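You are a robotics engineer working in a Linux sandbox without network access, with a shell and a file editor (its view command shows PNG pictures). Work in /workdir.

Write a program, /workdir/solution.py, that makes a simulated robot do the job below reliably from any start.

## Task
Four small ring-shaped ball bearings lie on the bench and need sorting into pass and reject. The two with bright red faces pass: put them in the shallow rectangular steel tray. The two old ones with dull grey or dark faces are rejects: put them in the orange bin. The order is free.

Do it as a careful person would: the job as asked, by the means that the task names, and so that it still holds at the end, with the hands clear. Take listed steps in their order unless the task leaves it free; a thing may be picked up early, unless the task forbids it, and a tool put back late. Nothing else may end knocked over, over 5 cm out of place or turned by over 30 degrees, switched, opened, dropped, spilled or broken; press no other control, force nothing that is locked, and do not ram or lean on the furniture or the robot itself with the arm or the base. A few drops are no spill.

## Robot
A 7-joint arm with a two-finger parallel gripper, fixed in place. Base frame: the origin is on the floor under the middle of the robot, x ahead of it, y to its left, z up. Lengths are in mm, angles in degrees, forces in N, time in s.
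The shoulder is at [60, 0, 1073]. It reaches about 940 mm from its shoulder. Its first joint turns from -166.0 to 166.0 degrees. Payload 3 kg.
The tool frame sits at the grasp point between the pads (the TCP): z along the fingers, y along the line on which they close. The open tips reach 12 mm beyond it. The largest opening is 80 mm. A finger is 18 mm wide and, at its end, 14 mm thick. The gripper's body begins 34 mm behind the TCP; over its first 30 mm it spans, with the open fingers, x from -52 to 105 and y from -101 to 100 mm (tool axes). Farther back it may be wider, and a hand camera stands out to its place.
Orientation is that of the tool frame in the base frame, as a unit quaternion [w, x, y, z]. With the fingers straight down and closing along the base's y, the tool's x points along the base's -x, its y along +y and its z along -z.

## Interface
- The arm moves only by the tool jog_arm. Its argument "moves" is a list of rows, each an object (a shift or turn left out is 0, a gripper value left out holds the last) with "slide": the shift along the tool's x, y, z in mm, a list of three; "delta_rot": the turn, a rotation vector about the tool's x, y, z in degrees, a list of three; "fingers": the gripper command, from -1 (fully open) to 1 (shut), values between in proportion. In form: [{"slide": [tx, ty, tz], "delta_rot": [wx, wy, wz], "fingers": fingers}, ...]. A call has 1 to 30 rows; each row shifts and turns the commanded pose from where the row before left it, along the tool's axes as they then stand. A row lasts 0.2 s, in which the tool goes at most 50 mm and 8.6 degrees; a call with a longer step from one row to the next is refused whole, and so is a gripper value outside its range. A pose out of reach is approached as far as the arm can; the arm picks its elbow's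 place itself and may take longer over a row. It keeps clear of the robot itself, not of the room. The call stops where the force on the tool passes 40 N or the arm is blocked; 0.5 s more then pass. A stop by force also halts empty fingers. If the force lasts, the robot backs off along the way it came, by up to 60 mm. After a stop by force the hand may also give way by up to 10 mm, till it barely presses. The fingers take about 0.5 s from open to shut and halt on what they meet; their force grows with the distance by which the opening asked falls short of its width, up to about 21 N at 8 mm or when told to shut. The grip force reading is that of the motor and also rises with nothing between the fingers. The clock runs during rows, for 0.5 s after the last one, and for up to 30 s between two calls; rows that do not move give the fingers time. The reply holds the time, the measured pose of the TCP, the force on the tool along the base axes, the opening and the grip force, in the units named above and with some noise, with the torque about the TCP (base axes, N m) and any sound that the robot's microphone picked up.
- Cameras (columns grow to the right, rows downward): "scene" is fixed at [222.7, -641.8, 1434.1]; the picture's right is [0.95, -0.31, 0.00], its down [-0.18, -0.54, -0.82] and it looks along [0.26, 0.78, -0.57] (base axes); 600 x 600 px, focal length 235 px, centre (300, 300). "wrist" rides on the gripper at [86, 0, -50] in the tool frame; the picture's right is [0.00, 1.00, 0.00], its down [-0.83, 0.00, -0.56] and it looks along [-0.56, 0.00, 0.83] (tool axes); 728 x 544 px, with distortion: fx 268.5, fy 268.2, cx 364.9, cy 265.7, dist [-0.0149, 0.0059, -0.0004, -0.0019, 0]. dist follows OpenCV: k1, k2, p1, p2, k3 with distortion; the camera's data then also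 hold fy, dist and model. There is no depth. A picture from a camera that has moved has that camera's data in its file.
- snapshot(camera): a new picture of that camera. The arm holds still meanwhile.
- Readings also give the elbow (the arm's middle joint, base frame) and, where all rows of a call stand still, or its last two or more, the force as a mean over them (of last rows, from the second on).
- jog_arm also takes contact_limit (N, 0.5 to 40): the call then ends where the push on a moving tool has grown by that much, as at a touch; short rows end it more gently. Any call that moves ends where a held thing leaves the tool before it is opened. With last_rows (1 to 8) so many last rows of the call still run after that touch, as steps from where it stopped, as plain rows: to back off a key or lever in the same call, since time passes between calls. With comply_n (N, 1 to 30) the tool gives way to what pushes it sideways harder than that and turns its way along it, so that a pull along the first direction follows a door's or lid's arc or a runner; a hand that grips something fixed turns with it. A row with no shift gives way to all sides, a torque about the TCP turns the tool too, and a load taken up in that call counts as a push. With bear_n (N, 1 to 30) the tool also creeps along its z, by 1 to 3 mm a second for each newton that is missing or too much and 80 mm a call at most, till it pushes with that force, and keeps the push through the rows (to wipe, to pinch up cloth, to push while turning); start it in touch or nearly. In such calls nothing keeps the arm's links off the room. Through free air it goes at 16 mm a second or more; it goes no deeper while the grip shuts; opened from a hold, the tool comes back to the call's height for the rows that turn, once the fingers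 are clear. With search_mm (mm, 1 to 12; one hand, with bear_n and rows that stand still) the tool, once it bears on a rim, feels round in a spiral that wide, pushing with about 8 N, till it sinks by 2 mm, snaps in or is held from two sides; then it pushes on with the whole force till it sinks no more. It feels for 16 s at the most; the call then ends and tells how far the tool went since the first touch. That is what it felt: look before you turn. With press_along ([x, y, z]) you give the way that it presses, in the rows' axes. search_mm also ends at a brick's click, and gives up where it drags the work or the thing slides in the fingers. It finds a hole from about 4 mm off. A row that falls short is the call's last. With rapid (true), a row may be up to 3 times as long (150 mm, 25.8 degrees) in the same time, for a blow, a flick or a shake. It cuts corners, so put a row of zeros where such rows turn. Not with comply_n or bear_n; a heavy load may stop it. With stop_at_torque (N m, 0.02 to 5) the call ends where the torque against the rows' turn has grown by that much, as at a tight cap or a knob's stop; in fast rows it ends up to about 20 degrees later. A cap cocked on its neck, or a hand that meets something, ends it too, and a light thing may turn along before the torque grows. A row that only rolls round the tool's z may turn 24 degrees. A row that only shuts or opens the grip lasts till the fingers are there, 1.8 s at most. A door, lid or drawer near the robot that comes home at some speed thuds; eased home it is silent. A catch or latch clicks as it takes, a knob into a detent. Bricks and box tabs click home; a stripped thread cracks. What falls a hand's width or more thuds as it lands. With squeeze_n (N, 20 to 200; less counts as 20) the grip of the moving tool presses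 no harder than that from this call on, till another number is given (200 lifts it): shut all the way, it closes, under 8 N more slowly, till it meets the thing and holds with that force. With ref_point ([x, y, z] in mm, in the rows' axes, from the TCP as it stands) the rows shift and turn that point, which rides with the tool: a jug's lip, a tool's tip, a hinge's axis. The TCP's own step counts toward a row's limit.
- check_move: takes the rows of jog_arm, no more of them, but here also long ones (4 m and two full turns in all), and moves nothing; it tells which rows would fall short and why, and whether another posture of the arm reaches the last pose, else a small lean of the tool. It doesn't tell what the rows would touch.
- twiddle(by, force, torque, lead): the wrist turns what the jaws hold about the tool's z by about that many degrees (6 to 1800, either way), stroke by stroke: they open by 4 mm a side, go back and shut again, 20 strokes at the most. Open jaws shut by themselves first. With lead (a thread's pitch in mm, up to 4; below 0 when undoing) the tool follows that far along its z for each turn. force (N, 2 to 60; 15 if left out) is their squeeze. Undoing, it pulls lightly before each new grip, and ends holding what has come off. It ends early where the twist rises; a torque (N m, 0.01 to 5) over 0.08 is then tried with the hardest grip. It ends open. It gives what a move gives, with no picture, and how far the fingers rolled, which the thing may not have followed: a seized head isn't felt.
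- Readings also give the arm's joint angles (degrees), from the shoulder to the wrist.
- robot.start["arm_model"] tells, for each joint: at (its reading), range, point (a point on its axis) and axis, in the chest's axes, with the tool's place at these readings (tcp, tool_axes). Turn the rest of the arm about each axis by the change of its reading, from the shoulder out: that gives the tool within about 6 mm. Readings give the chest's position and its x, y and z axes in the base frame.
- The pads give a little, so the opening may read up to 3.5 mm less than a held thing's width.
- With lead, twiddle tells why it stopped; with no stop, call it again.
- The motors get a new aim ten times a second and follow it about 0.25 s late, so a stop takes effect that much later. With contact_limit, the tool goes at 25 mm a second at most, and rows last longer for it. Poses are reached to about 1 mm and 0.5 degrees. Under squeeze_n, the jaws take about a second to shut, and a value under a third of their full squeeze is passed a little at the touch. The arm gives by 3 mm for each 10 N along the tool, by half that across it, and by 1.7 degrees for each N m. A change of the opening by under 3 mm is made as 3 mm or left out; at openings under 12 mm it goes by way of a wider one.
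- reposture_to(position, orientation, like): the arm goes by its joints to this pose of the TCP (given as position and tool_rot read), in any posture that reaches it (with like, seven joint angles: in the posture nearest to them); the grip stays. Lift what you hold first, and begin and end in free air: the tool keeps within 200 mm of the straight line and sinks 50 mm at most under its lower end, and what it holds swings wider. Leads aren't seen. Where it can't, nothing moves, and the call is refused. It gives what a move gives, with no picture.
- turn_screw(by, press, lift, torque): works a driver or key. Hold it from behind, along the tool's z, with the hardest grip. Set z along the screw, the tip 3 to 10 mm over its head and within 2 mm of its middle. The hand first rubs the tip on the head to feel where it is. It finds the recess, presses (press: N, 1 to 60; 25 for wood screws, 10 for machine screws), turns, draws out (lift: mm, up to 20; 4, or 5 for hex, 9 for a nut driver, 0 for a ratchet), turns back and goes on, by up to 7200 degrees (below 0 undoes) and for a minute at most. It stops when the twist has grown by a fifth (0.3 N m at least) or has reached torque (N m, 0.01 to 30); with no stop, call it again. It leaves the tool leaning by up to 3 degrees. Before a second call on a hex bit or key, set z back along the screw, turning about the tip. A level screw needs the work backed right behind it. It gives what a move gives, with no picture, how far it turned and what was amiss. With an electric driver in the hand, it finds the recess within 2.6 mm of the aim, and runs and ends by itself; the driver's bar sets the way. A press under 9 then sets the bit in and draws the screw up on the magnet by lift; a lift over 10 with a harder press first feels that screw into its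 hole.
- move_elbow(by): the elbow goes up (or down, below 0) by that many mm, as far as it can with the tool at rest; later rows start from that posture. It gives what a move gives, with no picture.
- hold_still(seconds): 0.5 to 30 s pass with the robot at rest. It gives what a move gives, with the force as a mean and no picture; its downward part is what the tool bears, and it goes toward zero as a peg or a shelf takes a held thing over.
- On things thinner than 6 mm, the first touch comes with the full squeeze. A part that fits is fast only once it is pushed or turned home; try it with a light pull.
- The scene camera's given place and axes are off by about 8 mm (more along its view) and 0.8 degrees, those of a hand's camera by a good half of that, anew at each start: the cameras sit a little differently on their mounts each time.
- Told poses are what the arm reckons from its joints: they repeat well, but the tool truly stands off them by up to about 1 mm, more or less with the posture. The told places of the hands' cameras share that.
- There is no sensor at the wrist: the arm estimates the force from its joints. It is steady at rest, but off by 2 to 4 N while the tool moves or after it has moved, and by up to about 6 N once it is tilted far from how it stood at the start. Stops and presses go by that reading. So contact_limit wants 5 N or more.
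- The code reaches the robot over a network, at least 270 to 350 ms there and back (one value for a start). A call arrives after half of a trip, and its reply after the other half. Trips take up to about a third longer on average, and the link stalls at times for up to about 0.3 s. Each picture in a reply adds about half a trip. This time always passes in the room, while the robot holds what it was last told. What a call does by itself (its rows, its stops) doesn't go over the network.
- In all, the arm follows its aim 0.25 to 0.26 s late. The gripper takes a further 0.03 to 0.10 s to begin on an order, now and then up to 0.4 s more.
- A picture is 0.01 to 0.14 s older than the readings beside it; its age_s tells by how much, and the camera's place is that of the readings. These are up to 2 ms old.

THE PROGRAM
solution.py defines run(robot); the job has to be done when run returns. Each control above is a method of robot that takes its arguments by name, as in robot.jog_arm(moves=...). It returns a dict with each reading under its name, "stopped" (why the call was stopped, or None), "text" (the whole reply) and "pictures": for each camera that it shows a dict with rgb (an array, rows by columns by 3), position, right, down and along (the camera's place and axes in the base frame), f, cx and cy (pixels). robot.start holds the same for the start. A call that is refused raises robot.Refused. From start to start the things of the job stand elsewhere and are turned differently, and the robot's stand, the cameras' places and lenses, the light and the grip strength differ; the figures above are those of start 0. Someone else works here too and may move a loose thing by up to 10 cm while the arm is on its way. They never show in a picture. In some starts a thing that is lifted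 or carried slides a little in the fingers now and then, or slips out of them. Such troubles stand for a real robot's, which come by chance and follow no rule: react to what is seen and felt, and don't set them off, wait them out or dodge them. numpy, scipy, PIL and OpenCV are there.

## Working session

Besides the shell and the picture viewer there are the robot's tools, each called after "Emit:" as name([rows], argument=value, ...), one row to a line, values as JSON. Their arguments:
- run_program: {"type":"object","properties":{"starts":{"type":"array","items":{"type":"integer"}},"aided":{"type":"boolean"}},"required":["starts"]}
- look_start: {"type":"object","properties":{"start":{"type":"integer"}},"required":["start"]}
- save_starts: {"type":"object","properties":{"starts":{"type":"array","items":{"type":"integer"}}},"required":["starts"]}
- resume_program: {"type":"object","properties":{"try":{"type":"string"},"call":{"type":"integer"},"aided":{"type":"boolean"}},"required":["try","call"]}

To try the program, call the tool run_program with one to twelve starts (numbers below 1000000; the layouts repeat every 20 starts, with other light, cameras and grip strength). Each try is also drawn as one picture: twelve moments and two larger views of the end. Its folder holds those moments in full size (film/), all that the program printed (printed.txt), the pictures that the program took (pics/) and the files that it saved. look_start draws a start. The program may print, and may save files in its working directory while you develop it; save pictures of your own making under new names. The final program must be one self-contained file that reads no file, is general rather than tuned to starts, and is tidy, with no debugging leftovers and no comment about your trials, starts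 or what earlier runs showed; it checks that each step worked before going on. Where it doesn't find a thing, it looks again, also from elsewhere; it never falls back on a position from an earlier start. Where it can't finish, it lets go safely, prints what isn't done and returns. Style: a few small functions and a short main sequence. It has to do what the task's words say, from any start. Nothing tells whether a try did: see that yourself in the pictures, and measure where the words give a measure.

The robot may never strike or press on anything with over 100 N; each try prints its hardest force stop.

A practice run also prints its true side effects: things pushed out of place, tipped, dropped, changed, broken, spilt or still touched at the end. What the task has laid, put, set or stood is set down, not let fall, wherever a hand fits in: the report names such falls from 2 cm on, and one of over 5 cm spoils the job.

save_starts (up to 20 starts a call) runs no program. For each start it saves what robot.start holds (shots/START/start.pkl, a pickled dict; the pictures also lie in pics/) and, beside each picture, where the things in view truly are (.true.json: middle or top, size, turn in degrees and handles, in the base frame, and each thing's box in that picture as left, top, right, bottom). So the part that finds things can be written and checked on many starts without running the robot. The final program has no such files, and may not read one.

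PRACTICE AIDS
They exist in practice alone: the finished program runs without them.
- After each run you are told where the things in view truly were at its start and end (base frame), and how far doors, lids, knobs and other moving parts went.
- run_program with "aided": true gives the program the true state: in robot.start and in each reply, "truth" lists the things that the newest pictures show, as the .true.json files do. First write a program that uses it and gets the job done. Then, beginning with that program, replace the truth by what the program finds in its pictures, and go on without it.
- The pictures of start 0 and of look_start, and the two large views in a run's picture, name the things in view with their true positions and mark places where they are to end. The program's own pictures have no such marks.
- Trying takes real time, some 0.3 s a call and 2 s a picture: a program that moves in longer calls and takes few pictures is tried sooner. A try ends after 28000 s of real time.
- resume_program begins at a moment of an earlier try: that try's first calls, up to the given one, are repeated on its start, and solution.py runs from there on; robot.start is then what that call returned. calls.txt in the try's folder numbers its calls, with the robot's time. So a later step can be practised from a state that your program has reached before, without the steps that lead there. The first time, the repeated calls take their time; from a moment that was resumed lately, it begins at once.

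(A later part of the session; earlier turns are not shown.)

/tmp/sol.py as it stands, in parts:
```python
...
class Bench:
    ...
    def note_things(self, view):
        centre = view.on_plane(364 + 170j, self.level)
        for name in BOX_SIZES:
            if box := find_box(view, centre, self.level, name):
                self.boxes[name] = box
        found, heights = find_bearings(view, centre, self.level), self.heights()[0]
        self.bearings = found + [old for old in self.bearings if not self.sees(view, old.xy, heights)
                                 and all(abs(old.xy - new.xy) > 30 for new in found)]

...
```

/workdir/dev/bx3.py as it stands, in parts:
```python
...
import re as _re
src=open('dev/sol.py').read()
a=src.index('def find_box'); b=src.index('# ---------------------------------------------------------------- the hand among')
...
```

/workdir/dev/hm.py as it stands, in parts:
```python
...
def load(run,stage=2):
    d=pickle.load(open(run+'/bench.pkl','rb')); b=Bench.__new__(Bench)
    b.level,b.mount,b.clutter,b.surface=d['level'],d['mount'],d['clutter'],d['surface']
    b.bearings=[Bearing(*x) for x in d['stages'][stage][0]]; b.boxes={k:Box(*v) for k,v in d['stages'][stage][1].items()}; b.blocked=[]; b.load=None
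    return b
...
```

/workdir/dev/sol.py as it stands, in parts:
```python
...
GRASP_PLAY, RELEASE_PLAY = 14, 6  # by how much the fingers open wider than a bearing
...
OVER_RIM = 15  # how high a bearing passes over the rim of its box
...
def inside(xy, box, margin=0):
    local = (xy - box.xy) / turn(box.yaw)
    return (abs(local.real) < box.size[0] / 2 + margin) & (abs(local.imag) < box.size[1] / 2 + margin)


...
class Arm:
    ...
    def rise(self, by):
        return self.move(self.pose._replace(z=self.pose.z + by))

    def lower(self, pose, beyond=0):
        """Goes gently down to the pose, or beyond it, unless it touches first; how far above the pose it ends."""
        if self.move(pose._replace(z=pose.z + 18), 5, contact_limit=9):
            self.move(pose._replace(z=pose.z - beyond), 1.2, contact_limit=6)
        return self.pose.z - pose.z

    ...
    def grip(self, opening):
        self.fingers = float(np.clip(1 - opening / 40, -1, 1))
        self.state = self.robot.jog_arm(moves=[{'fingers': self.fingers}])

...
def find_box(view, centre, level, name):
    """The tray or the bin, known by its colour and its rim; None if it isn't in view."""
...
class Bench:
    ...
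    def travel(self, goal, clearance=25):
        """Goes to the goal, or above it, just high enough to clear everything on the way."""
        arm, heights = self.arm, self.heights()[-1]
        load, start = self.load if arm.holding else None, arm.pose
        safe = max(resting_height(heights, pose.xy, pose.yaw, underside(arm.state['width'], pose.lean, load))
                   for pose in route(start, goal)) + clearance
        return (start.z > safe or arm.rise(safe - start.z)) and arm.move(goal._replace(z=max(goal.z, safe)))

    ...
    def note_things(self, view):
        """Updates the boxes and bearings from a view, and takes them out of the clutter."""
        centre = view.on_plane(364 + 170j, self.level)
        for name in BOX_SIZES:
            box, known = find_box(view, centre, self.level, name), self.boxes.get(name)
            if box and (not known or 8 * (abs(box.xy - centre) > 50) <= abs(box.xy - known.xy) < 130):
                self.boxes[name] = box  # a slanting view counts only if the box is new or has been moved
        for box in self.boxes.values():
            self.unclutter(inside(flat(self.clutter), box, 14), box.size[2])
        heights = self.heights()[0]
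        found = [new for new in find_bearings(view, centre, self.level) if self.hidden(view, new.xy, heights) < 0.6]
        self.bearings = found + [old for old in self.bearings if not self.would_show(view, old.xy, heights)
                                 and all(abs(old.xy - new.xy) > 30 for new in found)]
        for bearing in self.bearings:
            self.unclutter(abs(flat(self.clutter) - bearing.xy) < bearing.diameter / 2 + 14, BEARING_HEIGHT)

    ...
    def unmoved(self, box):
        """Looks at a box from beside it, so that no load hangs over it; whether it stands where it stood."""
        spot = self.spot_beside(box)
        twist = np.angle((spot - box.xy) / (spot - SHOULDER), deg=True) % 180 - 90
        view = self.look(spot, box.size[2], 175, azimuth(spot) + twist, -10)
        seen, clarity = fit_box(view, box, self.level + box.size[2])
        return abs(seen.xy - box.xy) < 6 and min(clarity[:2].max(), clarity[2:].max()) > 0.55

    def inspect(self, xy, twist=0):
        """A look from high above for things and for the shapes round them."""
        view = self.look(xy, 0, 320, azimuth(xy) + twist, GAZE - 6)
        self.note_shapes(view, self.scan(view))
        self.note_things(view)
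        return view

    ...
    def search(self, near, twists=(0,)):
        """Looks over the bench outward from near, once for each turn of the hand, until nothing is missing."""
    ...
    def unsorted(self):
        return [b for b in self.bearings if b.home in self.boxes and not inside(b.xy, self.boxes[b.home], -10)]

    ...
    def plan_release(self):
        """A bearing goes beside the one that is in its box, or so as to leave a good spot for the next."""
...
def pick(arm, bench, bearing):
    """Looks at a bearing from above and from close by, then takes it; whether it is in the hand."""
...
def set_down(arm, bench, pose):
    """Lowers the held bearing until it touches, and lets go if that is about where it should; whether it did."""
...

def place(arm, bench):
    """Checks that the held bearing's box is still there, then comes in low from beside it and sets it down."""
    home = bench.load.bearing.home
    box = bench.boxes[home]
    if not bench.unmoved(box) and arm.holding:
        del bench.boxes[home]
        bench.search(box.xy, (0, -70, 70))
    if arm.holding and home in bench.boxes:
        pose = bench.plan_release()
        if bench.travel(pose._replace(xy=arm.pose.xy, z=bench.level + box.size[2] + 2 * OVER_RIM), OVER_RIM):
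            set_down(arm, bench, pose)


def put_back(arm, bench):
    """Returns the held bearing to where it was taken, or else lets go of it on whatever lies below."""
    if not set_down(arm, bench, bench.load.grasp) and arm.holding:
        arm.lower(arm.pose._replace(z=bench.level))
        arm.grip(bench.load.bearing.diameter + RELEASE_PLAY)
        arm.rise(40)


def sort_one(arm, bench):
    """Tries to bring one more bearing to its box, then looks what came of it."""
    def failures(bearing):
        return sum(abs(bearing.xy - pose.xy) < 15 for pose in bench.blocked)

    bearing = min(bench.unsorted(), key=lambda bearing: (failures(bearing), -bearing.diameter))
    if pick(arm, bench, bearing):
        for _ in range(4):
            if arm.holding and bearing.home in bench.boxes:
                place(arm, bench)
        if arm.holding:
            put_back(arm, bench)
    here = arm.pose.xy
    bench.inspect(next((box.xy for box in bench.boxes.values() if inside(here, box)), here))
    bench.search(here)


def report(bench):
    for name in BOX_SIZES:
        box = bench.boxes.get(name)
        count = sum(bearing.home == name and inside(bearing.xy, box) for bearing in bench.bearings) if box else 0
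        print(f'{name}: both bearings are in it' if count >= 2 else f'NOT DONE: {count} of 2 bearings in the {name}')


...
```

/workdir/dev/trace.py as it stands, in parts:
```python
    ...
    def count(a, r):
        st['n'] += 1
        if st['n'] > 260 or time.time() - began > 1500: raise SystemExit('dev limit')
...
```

View /workdir/dev/v.png

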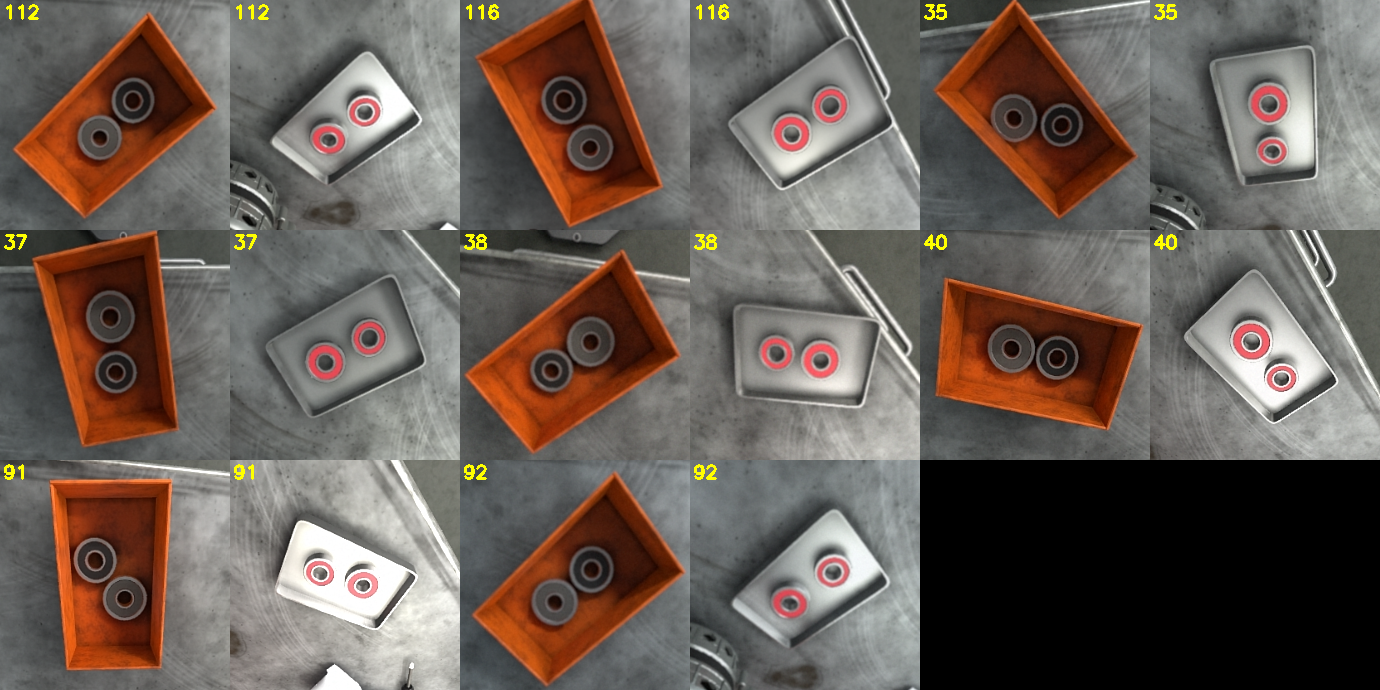

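```bash
cd /workdir; cp dev/sol.py dev/sol_v4.py; python - <<'EOF'
s = open('dev/sol.py').read()
def rep(a, b):
    global s
    assert s.count(a) == 1, (s.count(a), a)
    s = s.replace(a, b)
def between(a, b, new):
    global s
    i, j = s.index(a), s.index(b)
    s = s[:i] + new + s[j:]
rep("""            box, known = find_box(view, centre, self.level, name), self.boxes.get(name)
            if box and (not known or 8 * (abs(box.xy - centre) > 50) <= abs(box.xy - known.xy) < 130):
                self.boxes[name] = box  # a slanting view counts only if the box is new or has been moved
""", """            if box := find_box(view, centre, self.level, name):
                shift = abs(box.xy - self.boxes.setdefault(name, box).xy)
                if shift < 130 and (shift > 8 or abs(box.xy - centre) < 50):  # it was moved, or is seen head-on
                    self.boxes[name] = box
""")
between("def place(", "def report(", '''def place(arm, bench):
    """Checks that the held bearing's box is still there, then comes in low and sets it down; whether it did."""
    home = bench.load.bearing.home
    box = bench.boxes[home]
    if not bench.unmoved(box) and arm.holding:
        del bench.boxes[home]
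        bench.search(box.xy, (0, -70, 70))
    if not (arm.holding and home in bench.boxes):
        return False
    pose = bench.plan_release()
    beside = pose._replace(xy=arm.pose.xy, z=bench.level + box.size[2] + 2 * OVER_RIM)
    return bench.travel(beside, OVER_RIM) and set_down(arm, bench, pose)


def put_back(arm, bench):
    """Returns the held bearing to where it was taken, or else lets go of it on whatever lies below."""
    if not set_down(arm, bench, bench.load.grasp) and arm.holding:
        arm.lower(arm.pose._replace(z=bench.level))
        arm.grip(bench.load.bearing.diameter + RELEASE_PLAY)
        arm.rise(40)


def deliver(arm, bench):
    """Brings the held bearing to its box, or else back; the hand is empty afterwards."""
    home = bench.load.bearing.home
    for _ in range(4):
        if home in bench.boxes and place(arm, bench):
            return
        if not arm.holding:
            print(f'a bearing for the {home} slipped from the fingers')
            return
    put_back(arm, bench)


def sort_one(arm, bench):
    """Tries to bring one more bearing to its box, then looks what came of it."""
    def failures(bearing):
        return sum(abs(bearing.xy - pose.xy) < 15 for pose in bench.blocked)

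    if pick(arm, bench, min(bench.unsorted(), key=lambda bearing: (failures(bearing), -bearing.diameter))):
        deliver(arm, bench)
    here = arm.pose.xy
    bench.inspect(next((box.xy for box in bench.boxes.values() if inside(here, box)), here))
    bench.search(here)


''')
open('dev/sol.py', 'w').write(s)
EOF
awk 'length>120' dev/sol.py; sed -n '/^class Bench/,$p' dev/sol.py; wc -l dev/sol.py
```

```text
class Bench:
    """What is known about the bench and the things on it, and the ways of finding out."""

    def __init__(self, arm):
        self.arm, self.mount, self.level, self.middle = arm, np.zeros(6), None, None
        self.boxes, self.bearings, self.load, self.blocked = {}, [], None, []
        self.clutter, self.scans, self.surface = np.empty((0, 3)), [], set()

    def floor(self, xy):
        return self.level + BOX_FLOOR * any(inside(xy, box) for box in self.boxes.values())

    def heights(self, without=None):
        """Height maps of everything known, one for each margin."""
        points = [self.clutter]
        for box in self.boxes.values():
            area = flat(grid((-100, 100), (-60, 60), step=1)) * turn(box.yaw) + box.xy
            area = area[inside(area, box)]
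            points.append(xyz(area, self.level + np.where(inside(area, box, -2.5), BOX_FLOOR, box.size[2])))
        for bearing in set(self.bearings) - {without}:
            points.append(xyz(bearing.xy + disc(bearing.diameter / 2), self.floor(bearing.xy) + BEARING_HEIGHT))
        points, top = np.vstack(points), np.full((1201, 1201), self.level, np.float32)
        np.maximum.at(top, cell(flat(points)), points[:, 2])
        return np.array([cv2.dilate(top, cv2.getStructuringElement(cv2.MORPH_ELLIPSE, (margin + 1, margin + 1)))
                         for margin in MARGINS])

    def travel(self, goal, clearance=25):
        """Goes to the goal, or above it, just high enough to clear everything on the way."""
        arm, heights = self.arm, self.heights()[-1]
        load, start = self.load if arm.holding else None, arm.pose
        safe = max(resting_height(heights, pose.xy, pose.yaw, underside(arm.state['width'], pose.lean, load))
                   for pose in route(start, goal)) + clearance
        return (start.z > safe or arm.rise(safe - start.z)) and arm.move(goal._replace(z=max(goal.z, safe)))

    def spot_beside(self, box):
        """A spot by the box, on a short way that keeps a load over bare bench and away from its edges."""
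        spots = box.xy + rim(np.add(box.size, 80), box.yaw)[0][:, 2::8].ravel()
        ways = SHOULDER + np.geomspace(self.arm.pose.xy - SHOULDER, spots - SHOULDER, 20)
        bench_share = np.exp(-(abs(ways[..., None] - list(self.surface)) / 70) ** 2).sum(-1) / 6
        risk = (1 - bench_share).clip(0) + sum(inside(ways, other, 30) for other in self.boxes.values())
        cost = (abs(np.diff(ways, axis=0)) * (1 + 5 * risk[1:])).sum(0) + 1000 * risk[-1]
        return spots[(cost + 8 * abs(spots - box.xy) + 2 * (abs(spots - SHOULDER) - 720).clip(0)).argmin()]

    def look(self, xy, height, distance, yaw, lean):
        """A view of a place from this distance, leaning further outward if the reach asks for it."""
        for lean in np.arange(lean, min(lean, -30) - 1, -3):
            camera = axes(yaw, lean) @ CAMERA + distance * axes(yaw, lean - GAZE)[:, 2]
            pose = Pose(xy - flat(camera), self.level + height - camera[2], yaw, lean)
            if in_reach(pose):
                break
        self.travel(pose)
        return View(self.arm.picture(), self.mount)

    def scan(self, view):
        """Points in space from the view just taken and a second one beside it."""
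        pose = self.arm.pose
        if not self.arm.move(pose._replace(xy=pose.xy + 35j * turn(pose.yaw))):
            return np.empty((0, 3))
        return stereo(view, View(self.arm.picture(), self.mount))

    def find_top(self, view):
        """Notes the height and the middle of the bench's top; False if too little of it is in view."""
        points = self.scan(view)
        points = points[abs(abs(flat(points) - SHOULDER) - 550) < 200]
        self.level = commonest(points[:, 2], 500, SHOULDER_Z)
        top = points[abs(points[:, 2] - self.level) < 10]
        self.middle = flat(np.median(top, 0)) if len(top) > 2000 else None
        return self.middle is not None

    def survey(self):
        """Finds the bench, then calibrates the camera on it from four sides; False if there is no bench."""
        for heading in (min(azimuth(self.arm.pose.xy), 75), 35, -15, -65):
            self.arm.face(heading)
            if (self.find_top(View(self.arm.picture(), self.mount))
                    and self.find_top(self.look(self.middle, 0, 360, azimuth(self.middle), GAZE - 6))):
                break
        else:
            return False
        heading = azimuth(self.middle)
        views = [self.look(self.middle + 1j * aside * turn(heading), 0, distance, heading + twist, lean)
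                 for aside, distance, twist, lean in
                 ((-90, 380, -70, 20), (-60, 370, -20, -25), (60, 320, 20, 10), (90, 380, 80, 20))]
        self.mount, self.level = calibrate(views, self.middle, self.level)
        for view in views:
            self.note_things(view)
        self.inspect(self.middle)
        return True

    def hidden(self, view, xy, heights):
        """The share of the edge of a bearing at xy that known things would hide from the view."""
        edge = xyz(xy + 26 * turn(np.arange(0, 360, 60)), self.level + BEARING_HEIGHT)
        sight = edge + np.linspace(0.08, 0.8, 90)[:, None, None] * (view.place - edge)
        return (heights[cell(flat(sight))] > sight[..., 2]).any(0).mean()

    def would_show(self, view, xy, heights):
        """Whether a bearing at xy would be whole in the view, not hidden and not lost in glare."""
        z = self.level + BEARING_HEIGHT
        return (view.covers(xy + disc(26), z).all() and not self.hidden(view, xy, heights)
                and np.median(view.from_above(xy, z, 18)[0][..., 1]) < GLARE - 20)

    def note_things(self, view):
        """Updates the boxes and bearings from a view, and takes them out of the clutter."""
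        centre = view.on_plane(364 + 170j, self.level)
        for name in BOX_SIZES:
            if box := find_box(view, centre, self.level, name):
                shift = abs(box.xy - self.boxes.setdefault(name, box).xy)
                if shift < 130 and (shift > 8 or abs(box.xy - centre) < 50):  # it was moved, or is seen head-on
                    self.boxes[name] = box
        for box in self.boxes.values():
            self.unclutter(inside(flat(self.clutter), box, 14), box.size[2])
        heights = self.heights()[0]
        found = [new for new in find_bearings(view, centre, self.level) if self.hidden(view, new.xy, heights) < 0.6]
        self.bearings = found + [old for old in self.bearings if not self.would_show(view, old.xy, heights)
                                 and all(abs(old.xy - new.xy) > 30 for new in found)]
        for bearing in self.bearings:
            self.unclutter(abs(flat(self.clutter) - bearing.xy) < bearing.diameter / 2 + 14, BEARING_HEIGHT)

    def unclutter(self, which, height):
        self.clutter = self.clutter[~which | (self.clutter[:, 2] > self.level + height + 23)]

    def note_shapes(self, view, points):
        """Adds a scan to what is known of the bench's extent and of the clutter on it."""
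        drop, rays = self.level - view.place[2], points - view.place
        points = view.place + rays * drop / commonest(rays[:, 2], drop - 30, drop + 30)
        top = flat(points[abs(points[:, 2] - self.level) < 8])
        squares, counts = np.unique(50 * np.round(top / 50), return_counts=True)
        self.surface.update(squares[(counts > 40) & (abs(squares - SHOULDER) < REACH)])
        depth, (index, distance) = np.full((166, 245), np.inf), view.sight(points)
        np.minimum.at(depth, index, distance)
        depth[-1] = depth[:, -1] = np.inf
        self.scans.append((view, depth))
        points = points[(distance < 450) & (points[:, 2] > self.level + 16)]
        _, cube, counts = np.unique(np.round(points / 6), axis=0, return_inverse=True, return_counts=True)
        dense = 3 * np.round(points[counts[cube] > 4] / 3)
        self.clutter = self.agreed(np.unique(np.vstack([self.clutter, dense]), axis=0))

    def agreed(self, points):
        """Those points that more scans show than see through."""
        votes = np.zeros(len(points))
        for view, depth in self.scans:
            index, distance = view.sight(points)
            beyond = depth[index] - distance
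            trust = np.isfinite(beyond) * np.where(index[0] < 110, 1, 0.5)  # less beside the fingers
            votes += trust * np.select([beyond > 12, beyond > -12], [-1, 1])
        return points[votes >= 1]

    def glance(self, xy, yaw, lean):
        """A close look for the exact place of a bearing."""
        self.note_things(self.look(xy, BEARING_HEIGHT, 165, yaw, lean))

    def unmoved(self, box):
        """Looks at a box from beside it, so that no load hangs over it; whether it stands where it stood."""
        spot = self.spot_beside(box)
        twist = np.angle((spot - box.xy) / (spot - SHOULDER), deg=True) % 180 - 90
        view = self.look(spot, box.size[2], 175, azimuth(spot) + twist, -10)
        seen, clarity = fit_box(view, box, self.level + box.size[2])
        return abs(seen.xy - box.xy) < 6 and min(clarity[:2].max(), clarity[2:].max()) > 0.55

    def inspect(self, xy, twist=0):
        """A look from high above for things and for the shapes round them."""
        view = self.look(xy, 0, 320, azimuth(xy) + twist, GAZE - 6)
        self.note_shapes(view, self.scan(view))
        self.note_things(view)
        return view

    def missing(self):
        homes = [bearing.home for bearing in self.bearings + ([self.load.bearing] if self.arm.holding else [])]
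        return [name for name in BOX_SIZES if name not in self.boxes or homes.count(name) < 2]

    def search(self, near, twists=(0,)):
        """Looks over the bench outward from near, once for each turn of the hand, until nothing is missing."""
        for twist in twists:
            done = set()
            while self.missing() and self.surface - done and self.arm.has_time:
                unseen = np.array(list(self.surface - done))
                target = unseen[((abs(unseen - unseen[:, None]) < 150).sum(1) - abs(unseen - near) / 15).argmax()]
                view, squares = self.inspect(target, twist), np.array(list(self.surface))
                seen = view.covers(squares[:, None] + 70 * turn([0, 90, 180, 270]), self.level).all(1)
                done.update(squares[seen | (abs(squares - target) < 80)])

    def review(self):
        """Makes sure that everything is found, and looks into both boxes."""
        self.search(self.middle)
        for box in list(self.boxes.values()):
            self.inspect(box.xy)
        self.search(self.middle, (-70, 70, 0))

    def unsorted(self):
        return [b for b in self.bearings if b.home in self.boxes and not inside(b.xy, self.boxes[b.home], -10)]

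    def still_there(self, bearing):
        """The bearing as last seen, or None if it is no longer at its place."""
        return next((b for b in self.unsorted() if b.home == bearing.home and abs(b.xy - bearing.xy) < 15), None)

    def options(self, bearing, spots, play, centre, leans, lean_wish):
        """For each turn of the tool, the poses that bring its point centre down on the spots, and their costs."""
        heights, floor = self.heights(without=bearing), self.floor(spots.mean())
        for lean in leans:
            shape = underside(bearing.diameter + play, lean, self.load if self.arm.holding else None)
            for twist in range(-100, 191, 10):
                yaw = azimuth(spots.mean()) + twist
                offset = axes(yaw, lean) @ centre
                xy = spots - flat(offset)
                rest = resting_height(heights, xy, yaw, shape)
                fall = rest[0] + offset[2] - floor - BEARING_HEIGHT / 2
                tightness = [6, 3, 2, 1] @ (rest[1:] - rest[0]).clip(0, 6) / 6
                cost = 1.5 * fall + tightness + 0.3 * abs(lean - lean_wish) + 0.02 * abs(twist)
                cost += 1000 * ~in_reach(Pose(xy, rest[0] + [[0], [40]], yaw, lean)).all(0)
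                for pose in self.blocked:
                    cost += 30 * (abs(xy - pose.xy) < 12) * (abs(yaw - pose.yaw) + 2 * abs(lean - pose.lean) < 35)
                yield Pose(xy, rest[0], yaw, lean), cost

    def plan_grasp(self, bearing):
        """A bearing is best taken at the lean that the reach asks for at its box, so that it lands flat."""
        heading = azimuth(self.boxes[bearing.home].xy)
        far_spot = Pose(self.boxes[bearing.home].xy + 15 * turn(heading), self.level + 60, heading, 0)
        wish = max([-30] + [lean for lean in range(-25, 1, 5) if in_reach(far_spot._replace(lean=lean))])
        pose = cheapest(self.options(bearing, np.array([bearing.xy]), GRASP_PLAY, [0, 0, 5], range(-30, 46, 5), wish))
        tips = np.abs(axes(0, pose.lean)[2]) @ [9, 0, 12]
        return pose._replace(z=self.floor(bearing.xy) + tips + TIP_GAP[bearing.home])

    def plan_release(self):
        """A bearing goes beside the one that is in its box, or so as to leave a good spot for the next."""
        bearing, grasp, centre = self.load
        box, shallow = self.boxes[bearing.home], bearing.home == 'tray'
        a, b = (np.array(box.size[:2]) - bearing.diameter) / 2 - 5
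        spots = box.xy + flat(grid((-a, a), (-b, b), step=4)) * turn(box.yaw)
        leans = {grasp.lean, 0, -10, -20, -30} if shallow else {0}
        options = list(self.options(bearing, spots, RELEASE_PLAY, centre, leans, grasp.lean))
        if others := [other for other in self.bearings if inside(other.xy, box)]:
            return cheapest(options, sum(crowding(spots - other.xy, (bearing.diameter + other.diameter) / 2)
                                         for other in others))
        next_costs = [(cost + crowding((spots - spots[:, None]) / turn(poses.yaw), bearing.diameter, shallow)).min(1)
                      for poses, cost in options]
        return cheapest(options, np.min(next_costs, 0))


# ---------------------------------------------------------------- the job

def take(arm, bench, bearing, pose):
    """Goes down round a bearing and shuts the fingers; whether they hold it."""
    arm.grip(bearing.diameter + GRASP_PLAY)
    if not (in_reach(pose) and bench.travel(pose) and arm.lower(pose) < 3):
        bench.blocked.append(pose)
        return False
    arm.grip(0)
    bench.bearings.remove(bearing)
    if abs(arm.state['width'] - bearing.diameter) > 6:
        arm.grip(bearing.diameter + GRASP_PLAY)
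        return False
    position, R = arm.frame
    centre = (xyz(bearing.xy, bench.floor(bearing.xy) + BEARING_HEIGHT / 2) - position) @ R * [1, 0, 1]
    bench.load = Load(bearing._replace(diameter=arm.state['width'] + 1), pose, centre)
    return True


def pick(arm, bench, bearing):
    """Looks at a bearing from above and from close by, then takes it; whether it is in the hand."""
    bench.inspect(bearing.xy)
    if bearing := bench.still_there(bearing):
        pose = bench.plan_grasp(bearing)
        bench.glance(bearing.xy, pose.yaw, pose.lean)
        if bearing := bench.still_there(bearing):
            return take(arm, bench, bearing, bench.plan_grasp(bearing))
        bench.blocked.append(pose)
    return False


def set_down(arm, bench, pose):
    """Lowers the held bearing until it touches, and lets go if that is about where it should; whether it did."""
    if not (in_reach(pose) and bench.travel(pose, OVER_RIM) and arm.lower(pose, 8) < 11 and arm.holding):
        bench.blocked.append(pose)
        return False
    position, R = arm.frame
    bench.bearings.append(bench.load.bearing._replace(xy=flat(position + R @ bench.load.centre)))
    arm.grip(bench.load.bearing.diameter + RELEASE_PLAY)
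    arm.rise(40)
    return True


def place(arm, bench):
    """Checks that the held bearing's box is still there, then comes in low and sets it down; whether it did."""
    home = bench.load.bearing.home
    box = bench.boxes[home]
    if not bench.unmoved(box) and arm.holding:
        del bench.boxes[home]
        bench.search(box.xy, (0, -70, 70))
    if not (arm.holding and home in bench.boxes):
        return False
    pose = bench.plan_release()
    beside = pose._replace(xy=arm.pose.xy, z=bench.level + box.size[2] + 2 * OVER_RIM)
    return bench.travel(beside, OVER_RIM) and set_down(arm, bench, pose)


def put_back(arm, bench):
    """Returns the held bearing to where it was taken, or else lets go of it on whatever lies below."""
    if not set_down(arm, bench, bench.load.grasp) and arm.holding:
        arm.lower(arm.pose._replace(z=bench.level))
        arm.grip(bench.load.bearing.diameter + RELEASE_PLAY)
        arm.rise(40)


def deliver(arm, bench):
    """Brings the held bearing to its box, or else back; the hand is empty afterwards."""
    home = bench.load.bearing.home
    for _ in range(4):
        if home in bench.boxes and place(arm, bench):
            return
        if not arm.holding:
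            print(f'a bearing for the {home} slipped from the fingers')
            return
    put_back(arm, bench)


def sort_one(arm, bench):
    """Tries to bring one more bearing to its box, then looks what came of it."""
    def failures(bearing):
        return sum(abs(bearing.xy - pose.xy) < 15 for pose in bench.blocked)

    if pick(arm, bench, min(bench.unsorted(), key=lambda bearing: (failures(bearing), -bearing.diameter))):
        deliver(arm, bench)
    here = arm.pose.xy
    bench.inspect(next((box.xy for box in bench.boxes.values() if inside(here, box)), here))
    bench.search(here)


def report(bench):
    for name in BOX_SIZES:
        box = bench.boxes.get(name)
        count = sum(bearing.home == name and inside(bearing.xy, box) for bearing in bench.bearings) if box else 0
        print(f'{name}: both bearings are in it' if count >= 2 else f'NOT DONE: {count} of 2 bearings in the {name}')


def run(robot):
    arm = Arm(robot)
    bench = Bench(arm)
    if bench.survey():
        bench.review()
    while bench.unsorted() and arm.has_time:
        sort_one(arm, bench)
        if not bench.unsorted():
            bench.review()
    report(bench)
739 dev/sol.py
```

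```bash
cd /workdir && cp dev/sol.py solution.py && python -c "import ast;ast.parse(open('solution.py').read())" && cat solution.py | sed -n 1,400p
```

```text
"""Sorts four ball bearings: the red ones into the steel tray, the old ones into the orange bin.

Lengths are in mm, angles in degrees. Places on the bench are complex numbers, x + iy.
"""
from collections import namedtuple
from contextlib import suppress
from itertools import combinations, pairwise, product

import cv2
import numpy as np
from scipy.ndimage import gaussian_filter, map_coordinates
from scipy.optimize import least_squares, minimize
from scipy.spatial.transform import Rotation

Pose = namedtuple('Pose', 'xy z yaw lean')  # of the TCP; a lean below 0 lowers the camera's side
Bearing = namedtuple('Bearing', 'xy diameter home')
Box = namedtuple('Box', 'xy yaw size')
Load = namedtuple('Load', 'bearing grasp centre')  # a held bearing; its centre is in the tool frame

BOX_SIZES = {'tray': (150, 100, 22), 'bin': (170, 100, 70)}
BOX_FLOOR, BEARING_HEIGHT = 3.0, 13.5
GRASP_PLAY, RELEASE_PLAY = 14, 6  # by how much the fingers open wider than a bearing
TIP_GAP = {'tray': 3, 'bin': 5.5}  # under the fingertips; a bearing held higher hangs deeper into the bin
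OVER_RIM = 15  # how high a bearing passes over the rim of its box
MARGINS = (2, 4, 6, 10, 14)  # by which obstacles are widened
GLARE = 195  # a face brighter than this may have lost its colour
TIME_LIMIT = 1500  # seconds

SHOULDER, SHOULDER_Z, REACH = 60 + 0j, 1073, 920
CAMERA, GAZE = np.array([86, 0, -50]), 18  # the camera's place, and its clearest line of sight off the tool's z
HAND = [  # blocks (x, y, z ranges) in the tool frame: body, motor, camera, its bracket, wrist
    ((-20, 20), (-102, 102), (-50, -34)), ((-27, 27), (-102, 102), (-70, -50)),
    ((-33, 33), (-102, 102), (-148, -70)), ((-52, -30), (-15, 15), (-80, -43)),
    ((88, 96), (-14, 14), (-81, -49)), ((72, 107), (-14, 14), (-81, -58)),
    ((30, 78), (-14, 14), (-95, -68)), ((-45, 45), (-45, 45), (-160, -108))]
FINGER = [(15, (0, 12)), (20, (-8, 0)), (27, (-34, -8))]  # thickness over a range of z
ROUND_POST = [Pose(xy, z, 60, 0) for xy, z in (  # behind the post on the robot's stand, then over the shoulder
    (-320 + 330j, 1230), (-320 + 130j, 1230), (-250 - 50j, 1350), (0j, 1350), (200 + 200j, 1350))]


# ---------------------------------------------------------------- geometry and motion

def turn(angle):
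    return np.exp(1j * np.radians(angle))


def xyz(xy, z):
    return np.stack(np.broadcast_arrays(np.real(xy), np.imag(xy), z), -1).astype(float)


def flat(points):
    return points[..., 0] + 1j * points[..., 1]


def azimuth(xy):
    return np.angle(xy - SHOULDER, deg=True)


def axes(yaw, lean):
    return Rotation.from_euler('ZY', [yaw, 180 + lean], degrees=True).as_matrix()


def grid(*ranges, step):
    lines = [np.linspace(low, high, int(np.ceil((high - low) / step)) + 1) for low, high in ranges]
    return np.stack(np.meshgrid(*lines), -1).reshape(-1, len(ranges))


def disc(radius):
    return (np.linspace(0, radius, 14)[:, None] * turn(np.arange(0, 360, 5))).ravel()


def inside(xy, box, margin=0):
    local = (xy - box.xy) / turn(box.yaw)
    return (abs(local.real) < box.size[0] / 2 + margin) & (abs(local.imag) < box.size[1] / 2 + margin)


def in_reach(pose):
    """Whether the arm's wrist, 207 mm behind the TCP and 88 mm off its axis, is near enough."""
    pointing = axes(pose.yaw, pose.lean)[:, 2]
    span = xyz(pose.xy - SHOULDER, pose.z - SHOULDER_Z) - 207 * pointing
    across = np.linalg.norm(np.cross(span, pointing), axis=-1)
    return np.hypot(span @ pointing, across - 88) < 708


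def route(start, goal, step=28):
    """Poses on an arc round the shoulder, drawn in where they would be out of reach."""
    a, b = (np.array([abs(p.xy - SHOULDER), azimuth(p.xy), p.z, p.yaw, p.lean]) for p in (start, goal))
    length = np.linalg.norm((b - a)[:3] * [1, np.radians(max(a[0], b[0])), 1])
    poses = []
    for radius, angle, *rest in np.linspace(a, b, int(max(length / step, np.linalg.norm((b - a)[3:]) / 7)) + 2):
        choices = Pose(SHOULDER + (radius - np.arange(300)) * turn(angle), *rest)
        poses.append(choices._replace(xy=choices.xy[in_reach(choices).argmax()]))
    return poses[1:]


class Arm:
    def __init__(self, robot):
        self.robot, self.state, self.fingers = robot, robot.start, -1.0

    @property
    def frame(self):
        rotation = Rotation.from_quat(self.state['tool_rot'], scalar_first=True)
        return np.array(self.state['position']), rotation.as_matrix()

    @property
    def pose(self):
        position, R = self.frame
        twist = np.degrees(np.arctan2(-R[0, 1], R[1, 1])) - azimuth(flat(position))
        yaw = azimuth(flat(position)) + (twist + 135) % 360 - 135
        return Pose(flat(position), position[2], yaw, np.degrees(np.arcsin(R[2, 0])))

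    @property
    def holding(self):
        return self.fingers == 1 and self.state['width'] > 20 and 'left the tool' not in str(self.state['stopped'])

    @property
    def has_time(self):
        return self.state['time_s'] < TIME_LIMIT

    def rows(self, poses):
        frames = [self.frame] + [(xyz(pose.xy, pose.z), axes(pose.yaw, pose.lean)) for pose in poses]
        return [{'slide': (R.T @ (next_position - position)).tolist(), 'fingers': self.fingers,
                 'delta_rot': Rotation.from_matrix(R.T @ next_R).as_rotvec(degrees=True).tolist()}
                for (position, R), (next_position, next_R) in pairwise(frames)]

    def follow(self, poses, **options):
        """Goes through the poses; False if the robot was stopped or fell short."""
        for first in range(0, len(poses), 30):
            part = poses[first:first + 30]
            try:
                self.state = self.robot.jog_arm(moves=self.rows(part), **options)
            except self.robot.Refused:
                return False
            if self.state['stopped'] or np.linalg.norm(self.frame[0] - xyz(part[-1].xy, part[-1].z)) > 8:
                return False
        return True

    def move(self, goal, step=28, **options):
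        return self.follow(route(self.pose, goal, step), **options)

    def rise(self, by):
        return self.move(self.pose._replace(z=self.pose.z + by))

    def lower(self, pose, beyond=0):
        """Goes gently down to the pose, or beyond it, unless it touches first; how far above the pose it ends."""
        if self.move(pose._replace(z=pose.z + 18), 5, contact_limit=9):
            self.move(pose._replace(z=pose.z - beyond), 1.2, contact_limit=6)
        return self.pose.z - pose.z

    def face(self, heading):
        """Holds the hand high out that way, elbow up. A forearm that lies behind the post is threaded round it."""
        goal = Pose(SHOULDER + 450 * turn(heading), 1250, heading, 0)
        if self.robot.check_move(moves=self.rows(route(self.pose, goal)[:30])).get('would fall short'):
            self.follow([Pose(*(p + share * (q - p) for p, q in zip(a, b)))
                         for a, b in pairwise([self.pose] + ROUND_POST) for share in np.arange(1, 13) / 12])
        self.move(goal)
        with suppress(self.robot.Refused):
            self.state = self.robot.reposture_to(position=self.state['position'], orientation=self.state['tool_rot'],
                                                 like=[float(heading), -20, 0, 115, 0, 85, 0])

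    def grip(self, opening):
        self.fingers = float(np.clip(1 - opening / 40, -1, 1))
        self.state = self.robot.jog_arm(moves=[{'fingers': self.fingers}])

    def picture(self):
        return self.robot.snapshot(camera='wrist')['pictures']['wrist']


# ---------------------------------------------------------------- vision

class View:
    """A picture of the hand's camera; mount is that camera's shift and turn from its told place."""

    def __init__(self, picture, mount):
        self.K = np.array([[picture['f'], 0, picture['cx']], [0, picture['fy'], picture['cy']], [0, 0, 1]])
        self.rgb = cv2.undistort(picture['rgb'], self.K, np.array(picture['dist']))
        self.told = np.array(picture['position']), np.c_[picture['right'], picture['down'], picture['along']]
        self.remount(mount)

    def remount(self, mount):
        place, R = self.told
        self.place, self.R = place + R @ mount[:3], R @ Rotation.from_rotvec(mount[3:], degrees=True).as_matrix()

    def project(self, xy, z):
        ray = (xyz(xy, z) - self.place) @ self.R @ self.K.T
        return flat(ray) / np.maximum(ray[..., 2], 1e-3)

    def on_plane(self, pixels, z):
        rays = xyz(pixels, 1) @ np.linalg.inv(self.K).T @ self.R.T
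        return flat(self.place) + flat(rays) * (z - self.place[2]) / rays[..., 2]

    def sight(self, points):
        """Where points fall in a coarse depth image (outside it: on its last row or column), and how far they are."""
        pixel = np.floor(xyz(self.project(flat(points), points[:, 2]), 0) / 3).clip(-1, [244, 165, 0]).astype(int)
        return (pixel[:, 1], pixel[:, 0]), np.linalg.norm(points - self.place, axis=1)

    def covers(self, xy, z):
        """Whether these places are near and in the part of the picture that the hand leaves free."""
        pixel = self.project(xy, z)
        near = np.linalg.norm(xyz(xy, z) - self.place, axis=-1) < 470
        return near & (abs(pixel.real - 364) < 360) & (abs(pixel.imag - 168) < 164)

    def from_above(self, centre, z, half, step=1.0):
        """The plane at height z as seen from straight above, and the place of each of its pixels."""
        line = np.arange(-half, half + step, step)
        places = centre + line + 1j * line[:, None]
        pixels = self.project(places, z).astype(np.complex64)
        return cv2.remap(self.rgb.astype(np.float32), pixels.real, pixels.imag, cv2.INTER_LINEAR), places


def stereo(left, right):
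    """Points in space from two views that lie side by side."""
    base = right.place - left.place
    x = base / np.linalg.norm(base)
    y = np.cross(left.R[:, 2], x)
    y /= np.linalg.norm(y)
    R, K = np.c_[x, y, np.cross(x, y)], left.K
    pair = [cv2.warpPerspective(view.rgb, K @ R.T @ view.R @ np.linalg.inv(K), (728, 490)) for view in (left, right)]
    matcher = cv2.StereoSGBM_create(0, 96, 5, P1=200, P2=1600, disp12MaxDiff=1, uniquenessRatio=12,
                                    speckleWindowSize=120, speckleRange=1, mode=cv2.STEREO_SGBM_MODE_HH)
    disparity = matcher.compute(*(cv2.cvtColor(image, cv2.COLOR_RGB2GRAY) for image in pair)) / 16
    row, column = np.nonzero(disparity > 10)
    depth = K[0, 0] * np.linalg.norm(base) / disparity[row, column]
    return left.place + xyz(column + 1j * row, 1) @ np.linalg.inv(K).T @ R.T * depth[:, None]


def commonest(heights, low, high):
    counts, edges = np.histogram(heights, np.arange(low, high, 4))
    if counts.max() < 100:
        return (low + high) / 2
    return np.median(heights[abs(heights - edges[counts.argmax()] - 2) < 8])


def shared_marks(a, b, centre, level):
    """The pixels at which two views show the same marks on the bench."""
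    def marks(view):
        rgb, places = view.from_above(centre, level, 300)
        grey = np.log(rgb.mean(2) + 20)
        return np.tanh(15 * (cv2.GaussianBlur(grey, (0, 0), 1) - cv2.GaussianBlur(grey, (0, 0), 5))), places

    (marks_a, places), (marks_b, _), pairs = marks(a), marks(b), np.empty((0, 2))
    shared = cv2.erode(np.uint8(a.covers(places, level) & b.covers(places, level)), np.ones((51, 51)))
    for i, j in product(range(60, 541, 24), repeat=2):
        if shared[i, j]:
            patch, area = marks_a[i - 25:i + 26, j - 25:j + 26], marks_b[i - 60:i + 61, j - 60:j + 61]
            _, match, _, (dx, dy) = cv2.minMaxLoc(cv2.matchTemplate(area, patch, cv2.TM_CCOEFF_NORMED))
            if match > 0.6:
                pairs = np.vstack([pairs, [places[i, j], places[i + dy - 35, j + dx - 35]]])
    return a.project(pairs[:, 0], level), b.project(pairs[:, 1], level)


def calibrate(views, centre, level):
    """The camera's mount and the bench's height that make the bench's marks agree between the views."""
    ties = [(a, b, *shared_marks(a, b, centre, level)) for a, b in combinations(views, 2)]

    def misfit(mount, z):
        for view in views:
            view.remount(mount)
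        return np.concatenate([b.project(a.on_plane(in_a, z), z) - in_b for a, b, in_a, in_b in ties])

    def weighted(unknowns):
        gaps = weights * misfit(unknowns[:6], unknowns[6])
        return np.r_[gaps.real, gaps.imag, unknowns[:3] / 4, unknowns[3:6] / 0.4, (unknowns[6] - level) / 20]

    unknowns = np.r_[np.zeros(6), level]
    for tolerance in (16, 8, 4, 2, 2, 1.5, 1.5, 1.5):
        weights = 0.5 / (1 + abs(misfit(unknowns[:6], unknowns[6]) / tolerance) ** 2)
        unknowns = least_squares(weighted, unknowns).x
    return unknowns[:6], unknowns[6]


def edge_field(rgb):
    """Per pixel, the direction across its edge with the angle doubled, about 1 long where the edge is clear."""
    image = np.log((rgb + 20) / (310 - rgb))  # stretches both shadow and glare
    slope = cv2.Sobel(image, -1, 1, 0) + 1j * cv2.Sobel(image, -1, 0, 1)
    return (slope ** 2).mean(2) / ((abs(slope) ** 2).mean(2) + 0.1)


def agreement(field, template):
    return sum(cv2.filter2D(part(field), -1, part(template), borderType=0) for part in (np.real, np.imag))


def climb(score, start):
    options = {'initial_simplex': np.vstack([start, start + 1.5 * np.eye(len(start))]), 'xatol': 0.1}
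    return minimize(lambda p: -score(p), start, method='Nelder-Mead', options=options).x


def fit_bearing(view, xy, z):
    """The bearing near xy, known by a bright outer ring round an even face; None if unclear or something else."""
    def unroll(image, shift):  # rows are directions, columns half millimetres of radius
        return cv2.warpPolar(image, (60, 48), tuple(72 + 2 * shift), 60, cv2.INTER_LINEAR)

    rgb, _ = view.from_above(xy, z, 36, 0.5)
    grey = np.log(rgb[..., 1] + 20)
    shift = climb(lambda s: (np.diff(unroll(grey, s))[:, 12:].clip(-0.06, 0.06).mean(0) ** 2).sum(), np.zeros(2))
    rings = unroll(grey, shift)
    face, ridge = rings[:, 26:32], 2 * rings[:, 34:52] - rings[:, 28:46] - rings[:, 40:58]
    outer = np.median(ridge, 0).argmax()
    if np.percentile(ridge[:, outer], 25) - np.median(abs(face - np.median(face, 0))) < 0.12:
        return None
    red, green, _ = np.median(unroll(rgb, shift)[:, 26:32], (0, 1))
    if red > min(green + 42, 1.7 * green + 10):
        return Bearing(xy + flat(shift), 38.5 + outer, 'tray')
    return Bearing(xy + flat(shift), 38.5 + outer, 'bin') if red < GLARE else None


def find_bearings(view, centre, level):
    z = level + BEARING_HEIGHT
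    rgb, places = view.from_above(centre, z, 350)
    offset = np.arange(-27, 28) + 1j * np.arange(-27, 28)[:, None] + 1e-6
    rings = offset ** 2 / abs(offset) ** 3 * (abs(abs(offset) - 16) < 11)
    votes = agreement(edge_field(rgb), rings / abs(rings).sum())
    peaks = places[(votes > 0.3) & (votes == cv2.dilate(votes, np.ones((35, 35))))]
    return [bearing for xy in peaks[view.covers(peaks, z)] if (bearing := fit_bearing(view, xy, z))]


def rim(size, yaw):
    """Points along the four sides of a box's rim, and for each side the value of its edge field."""
    a, b, along = size[0] / 2 - 1, size[1] / 2 - 1, np.linspace(-0.9, 0.9, 60)
    sides = np.array([a + 1j * b * along, -a + 1j * b * along, a * along + 1j * b, a * along - 1j * b])
    return sides * turn(yaw), np.array([[1], [1], [-1], [-1]]) * turn(2 * yaw)


def fit_box(view, box, z):
    """The box moved onto the rim that shows near it, and how clearly each of its sides shows."""
    field = gaussian_filter(edge_field(view.from_above(box.xy, z, 110)[0]), 1)

    def support(fit):
        sides, edges = rim(box.size, fit[2])
        found = map_coordinates(field, [sides.imag + fit[1] + 110, sides.real + fit[0] + 110], order=1)
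        return (found / edges).real.mean(1)

    best = climb(lambda fit: support(fit).mean(), np.array([0.0, 0.0, box.yaw]))
    return Box(box.xy + flat(best), best[2], box.size), support(best)


def find_box(view, centre, level, name):
    """The tray or the bin, known by its colour and its rim; None if it isn't in view."""
    size = BOX_SIZES[name]
    z = level + size[2]
    rgb, places = view.from_above(centre, z, 350, 2)
    orange = cv2.blur(np.float32((rgb[..., 0] > 1.5 * rgb[..., 1]) & (rgb[..., 1] > 1.3 * rgb[..., 2])), (35, 35))
    allowed = view.covers(places, z) & (abs(places - SHOULDER) < REACH) & ((orange > 0.5) == (name == 'bin'))
    if not allowed.any():
        return None
    field, guesses = edge_field(rgb), []
    for yaw in range(0, 180, 3):
        (sides, edges), template = rim(size, yaw), np.zeros((101, 101), complex)
        np.add.at(template, (np.int32(sides.imag / 2 + 50.5), np.int32(sides.real / 2 + 50.5)), edges)
        votes = agreement(field, template)[allowed]
        guesses.append((votes.max(), yaw, votes.argmax()))
    _, yaw, index = max(guesses)
    box, clarity = fit_box(view, Box(places[allowed][index], yaw, size), z)
    return box if clarity.mean() > 0.67 and view.covers(box.xy + rim(size, box.yaw)[0], z).mean() > 0.75 else None


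# ---------------------------------------------------------------- the hand among obstacles

def cell(xy):
    """Index into a height map of 2 mm cells round the robot."""
    return np.int32(np.imag(xy) / 2 + 600.5).clip(0, 1200), np.int32(np.real(xy) / 2 + 600.5).clip(0, 1200)


def underside(opening, lean, load):
    """The lowest points of the hand and its load at yaw 0: places and heights from the TCP."""
    fingers = [grid((-9, 9), (opening / 2, opening / 2 + thickness), z, step=4) for thickness, z in FINGER]
    parts = [grid(*block, step=5) for block in HAND] + fingers + [finger * [1, -1, 1] for finger in fingers]
    if load:
        face = xyz(disc(load.bearing.diameter / 2), -BEARING_HEIGHT / 2)
        parts.append(load.centre + face @ axes(0, load.grasp.lean))
    points = np.vstack(parts) @ axes(0, lean).T
    points = points[points[:, 2].argsort()]
    _, lowest = np.unique(np.round(flat(points) / 3), return_index=True)
    return flat(points[lowest]), points[lowest, 2]


def resting_height(heights, xy, yaw, shape):
    """The TCP's height at which a hand of this shape, lowered at xy, would meet the height map."""
    rows, columns = cell(np.asarray(xy)[..., None] + shape[0] * turn(yaw))
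    return (heights[..., rows, columns] - shape[1]).max(-1)


def crowding(offset, diameter, with_fingers=False):
    """The cost of setting a bearing down at this offset (fingers along y) from another."""
    gap = abs(offset) - diameter
    if with_fingers:
        from_fingers = np.hypot((abs(offset.imag) - diameter / 2 - 22).clip(0), (abs(offset.real) - 10).clip(0))
        gap = np.minimum(gap, from_fingers - diameter / 2)
    return np.interp(gap, [-20, 0, 4, 10], [25, 10, 3, 0]) * (1 + 1.5 * with_fingers)


def cheapest(options, spot_cost=0):
    poses, cost = min(options, key=lambda option: (option[1] + spot_cost).min())
    best = (cost + spot_cost).argmin()
    return poses._replace(xy=poses.xy[best], z=poses.z[best])


class Bench:
    """What is known about the bench and the things on it, and the ways of finding out."""
```

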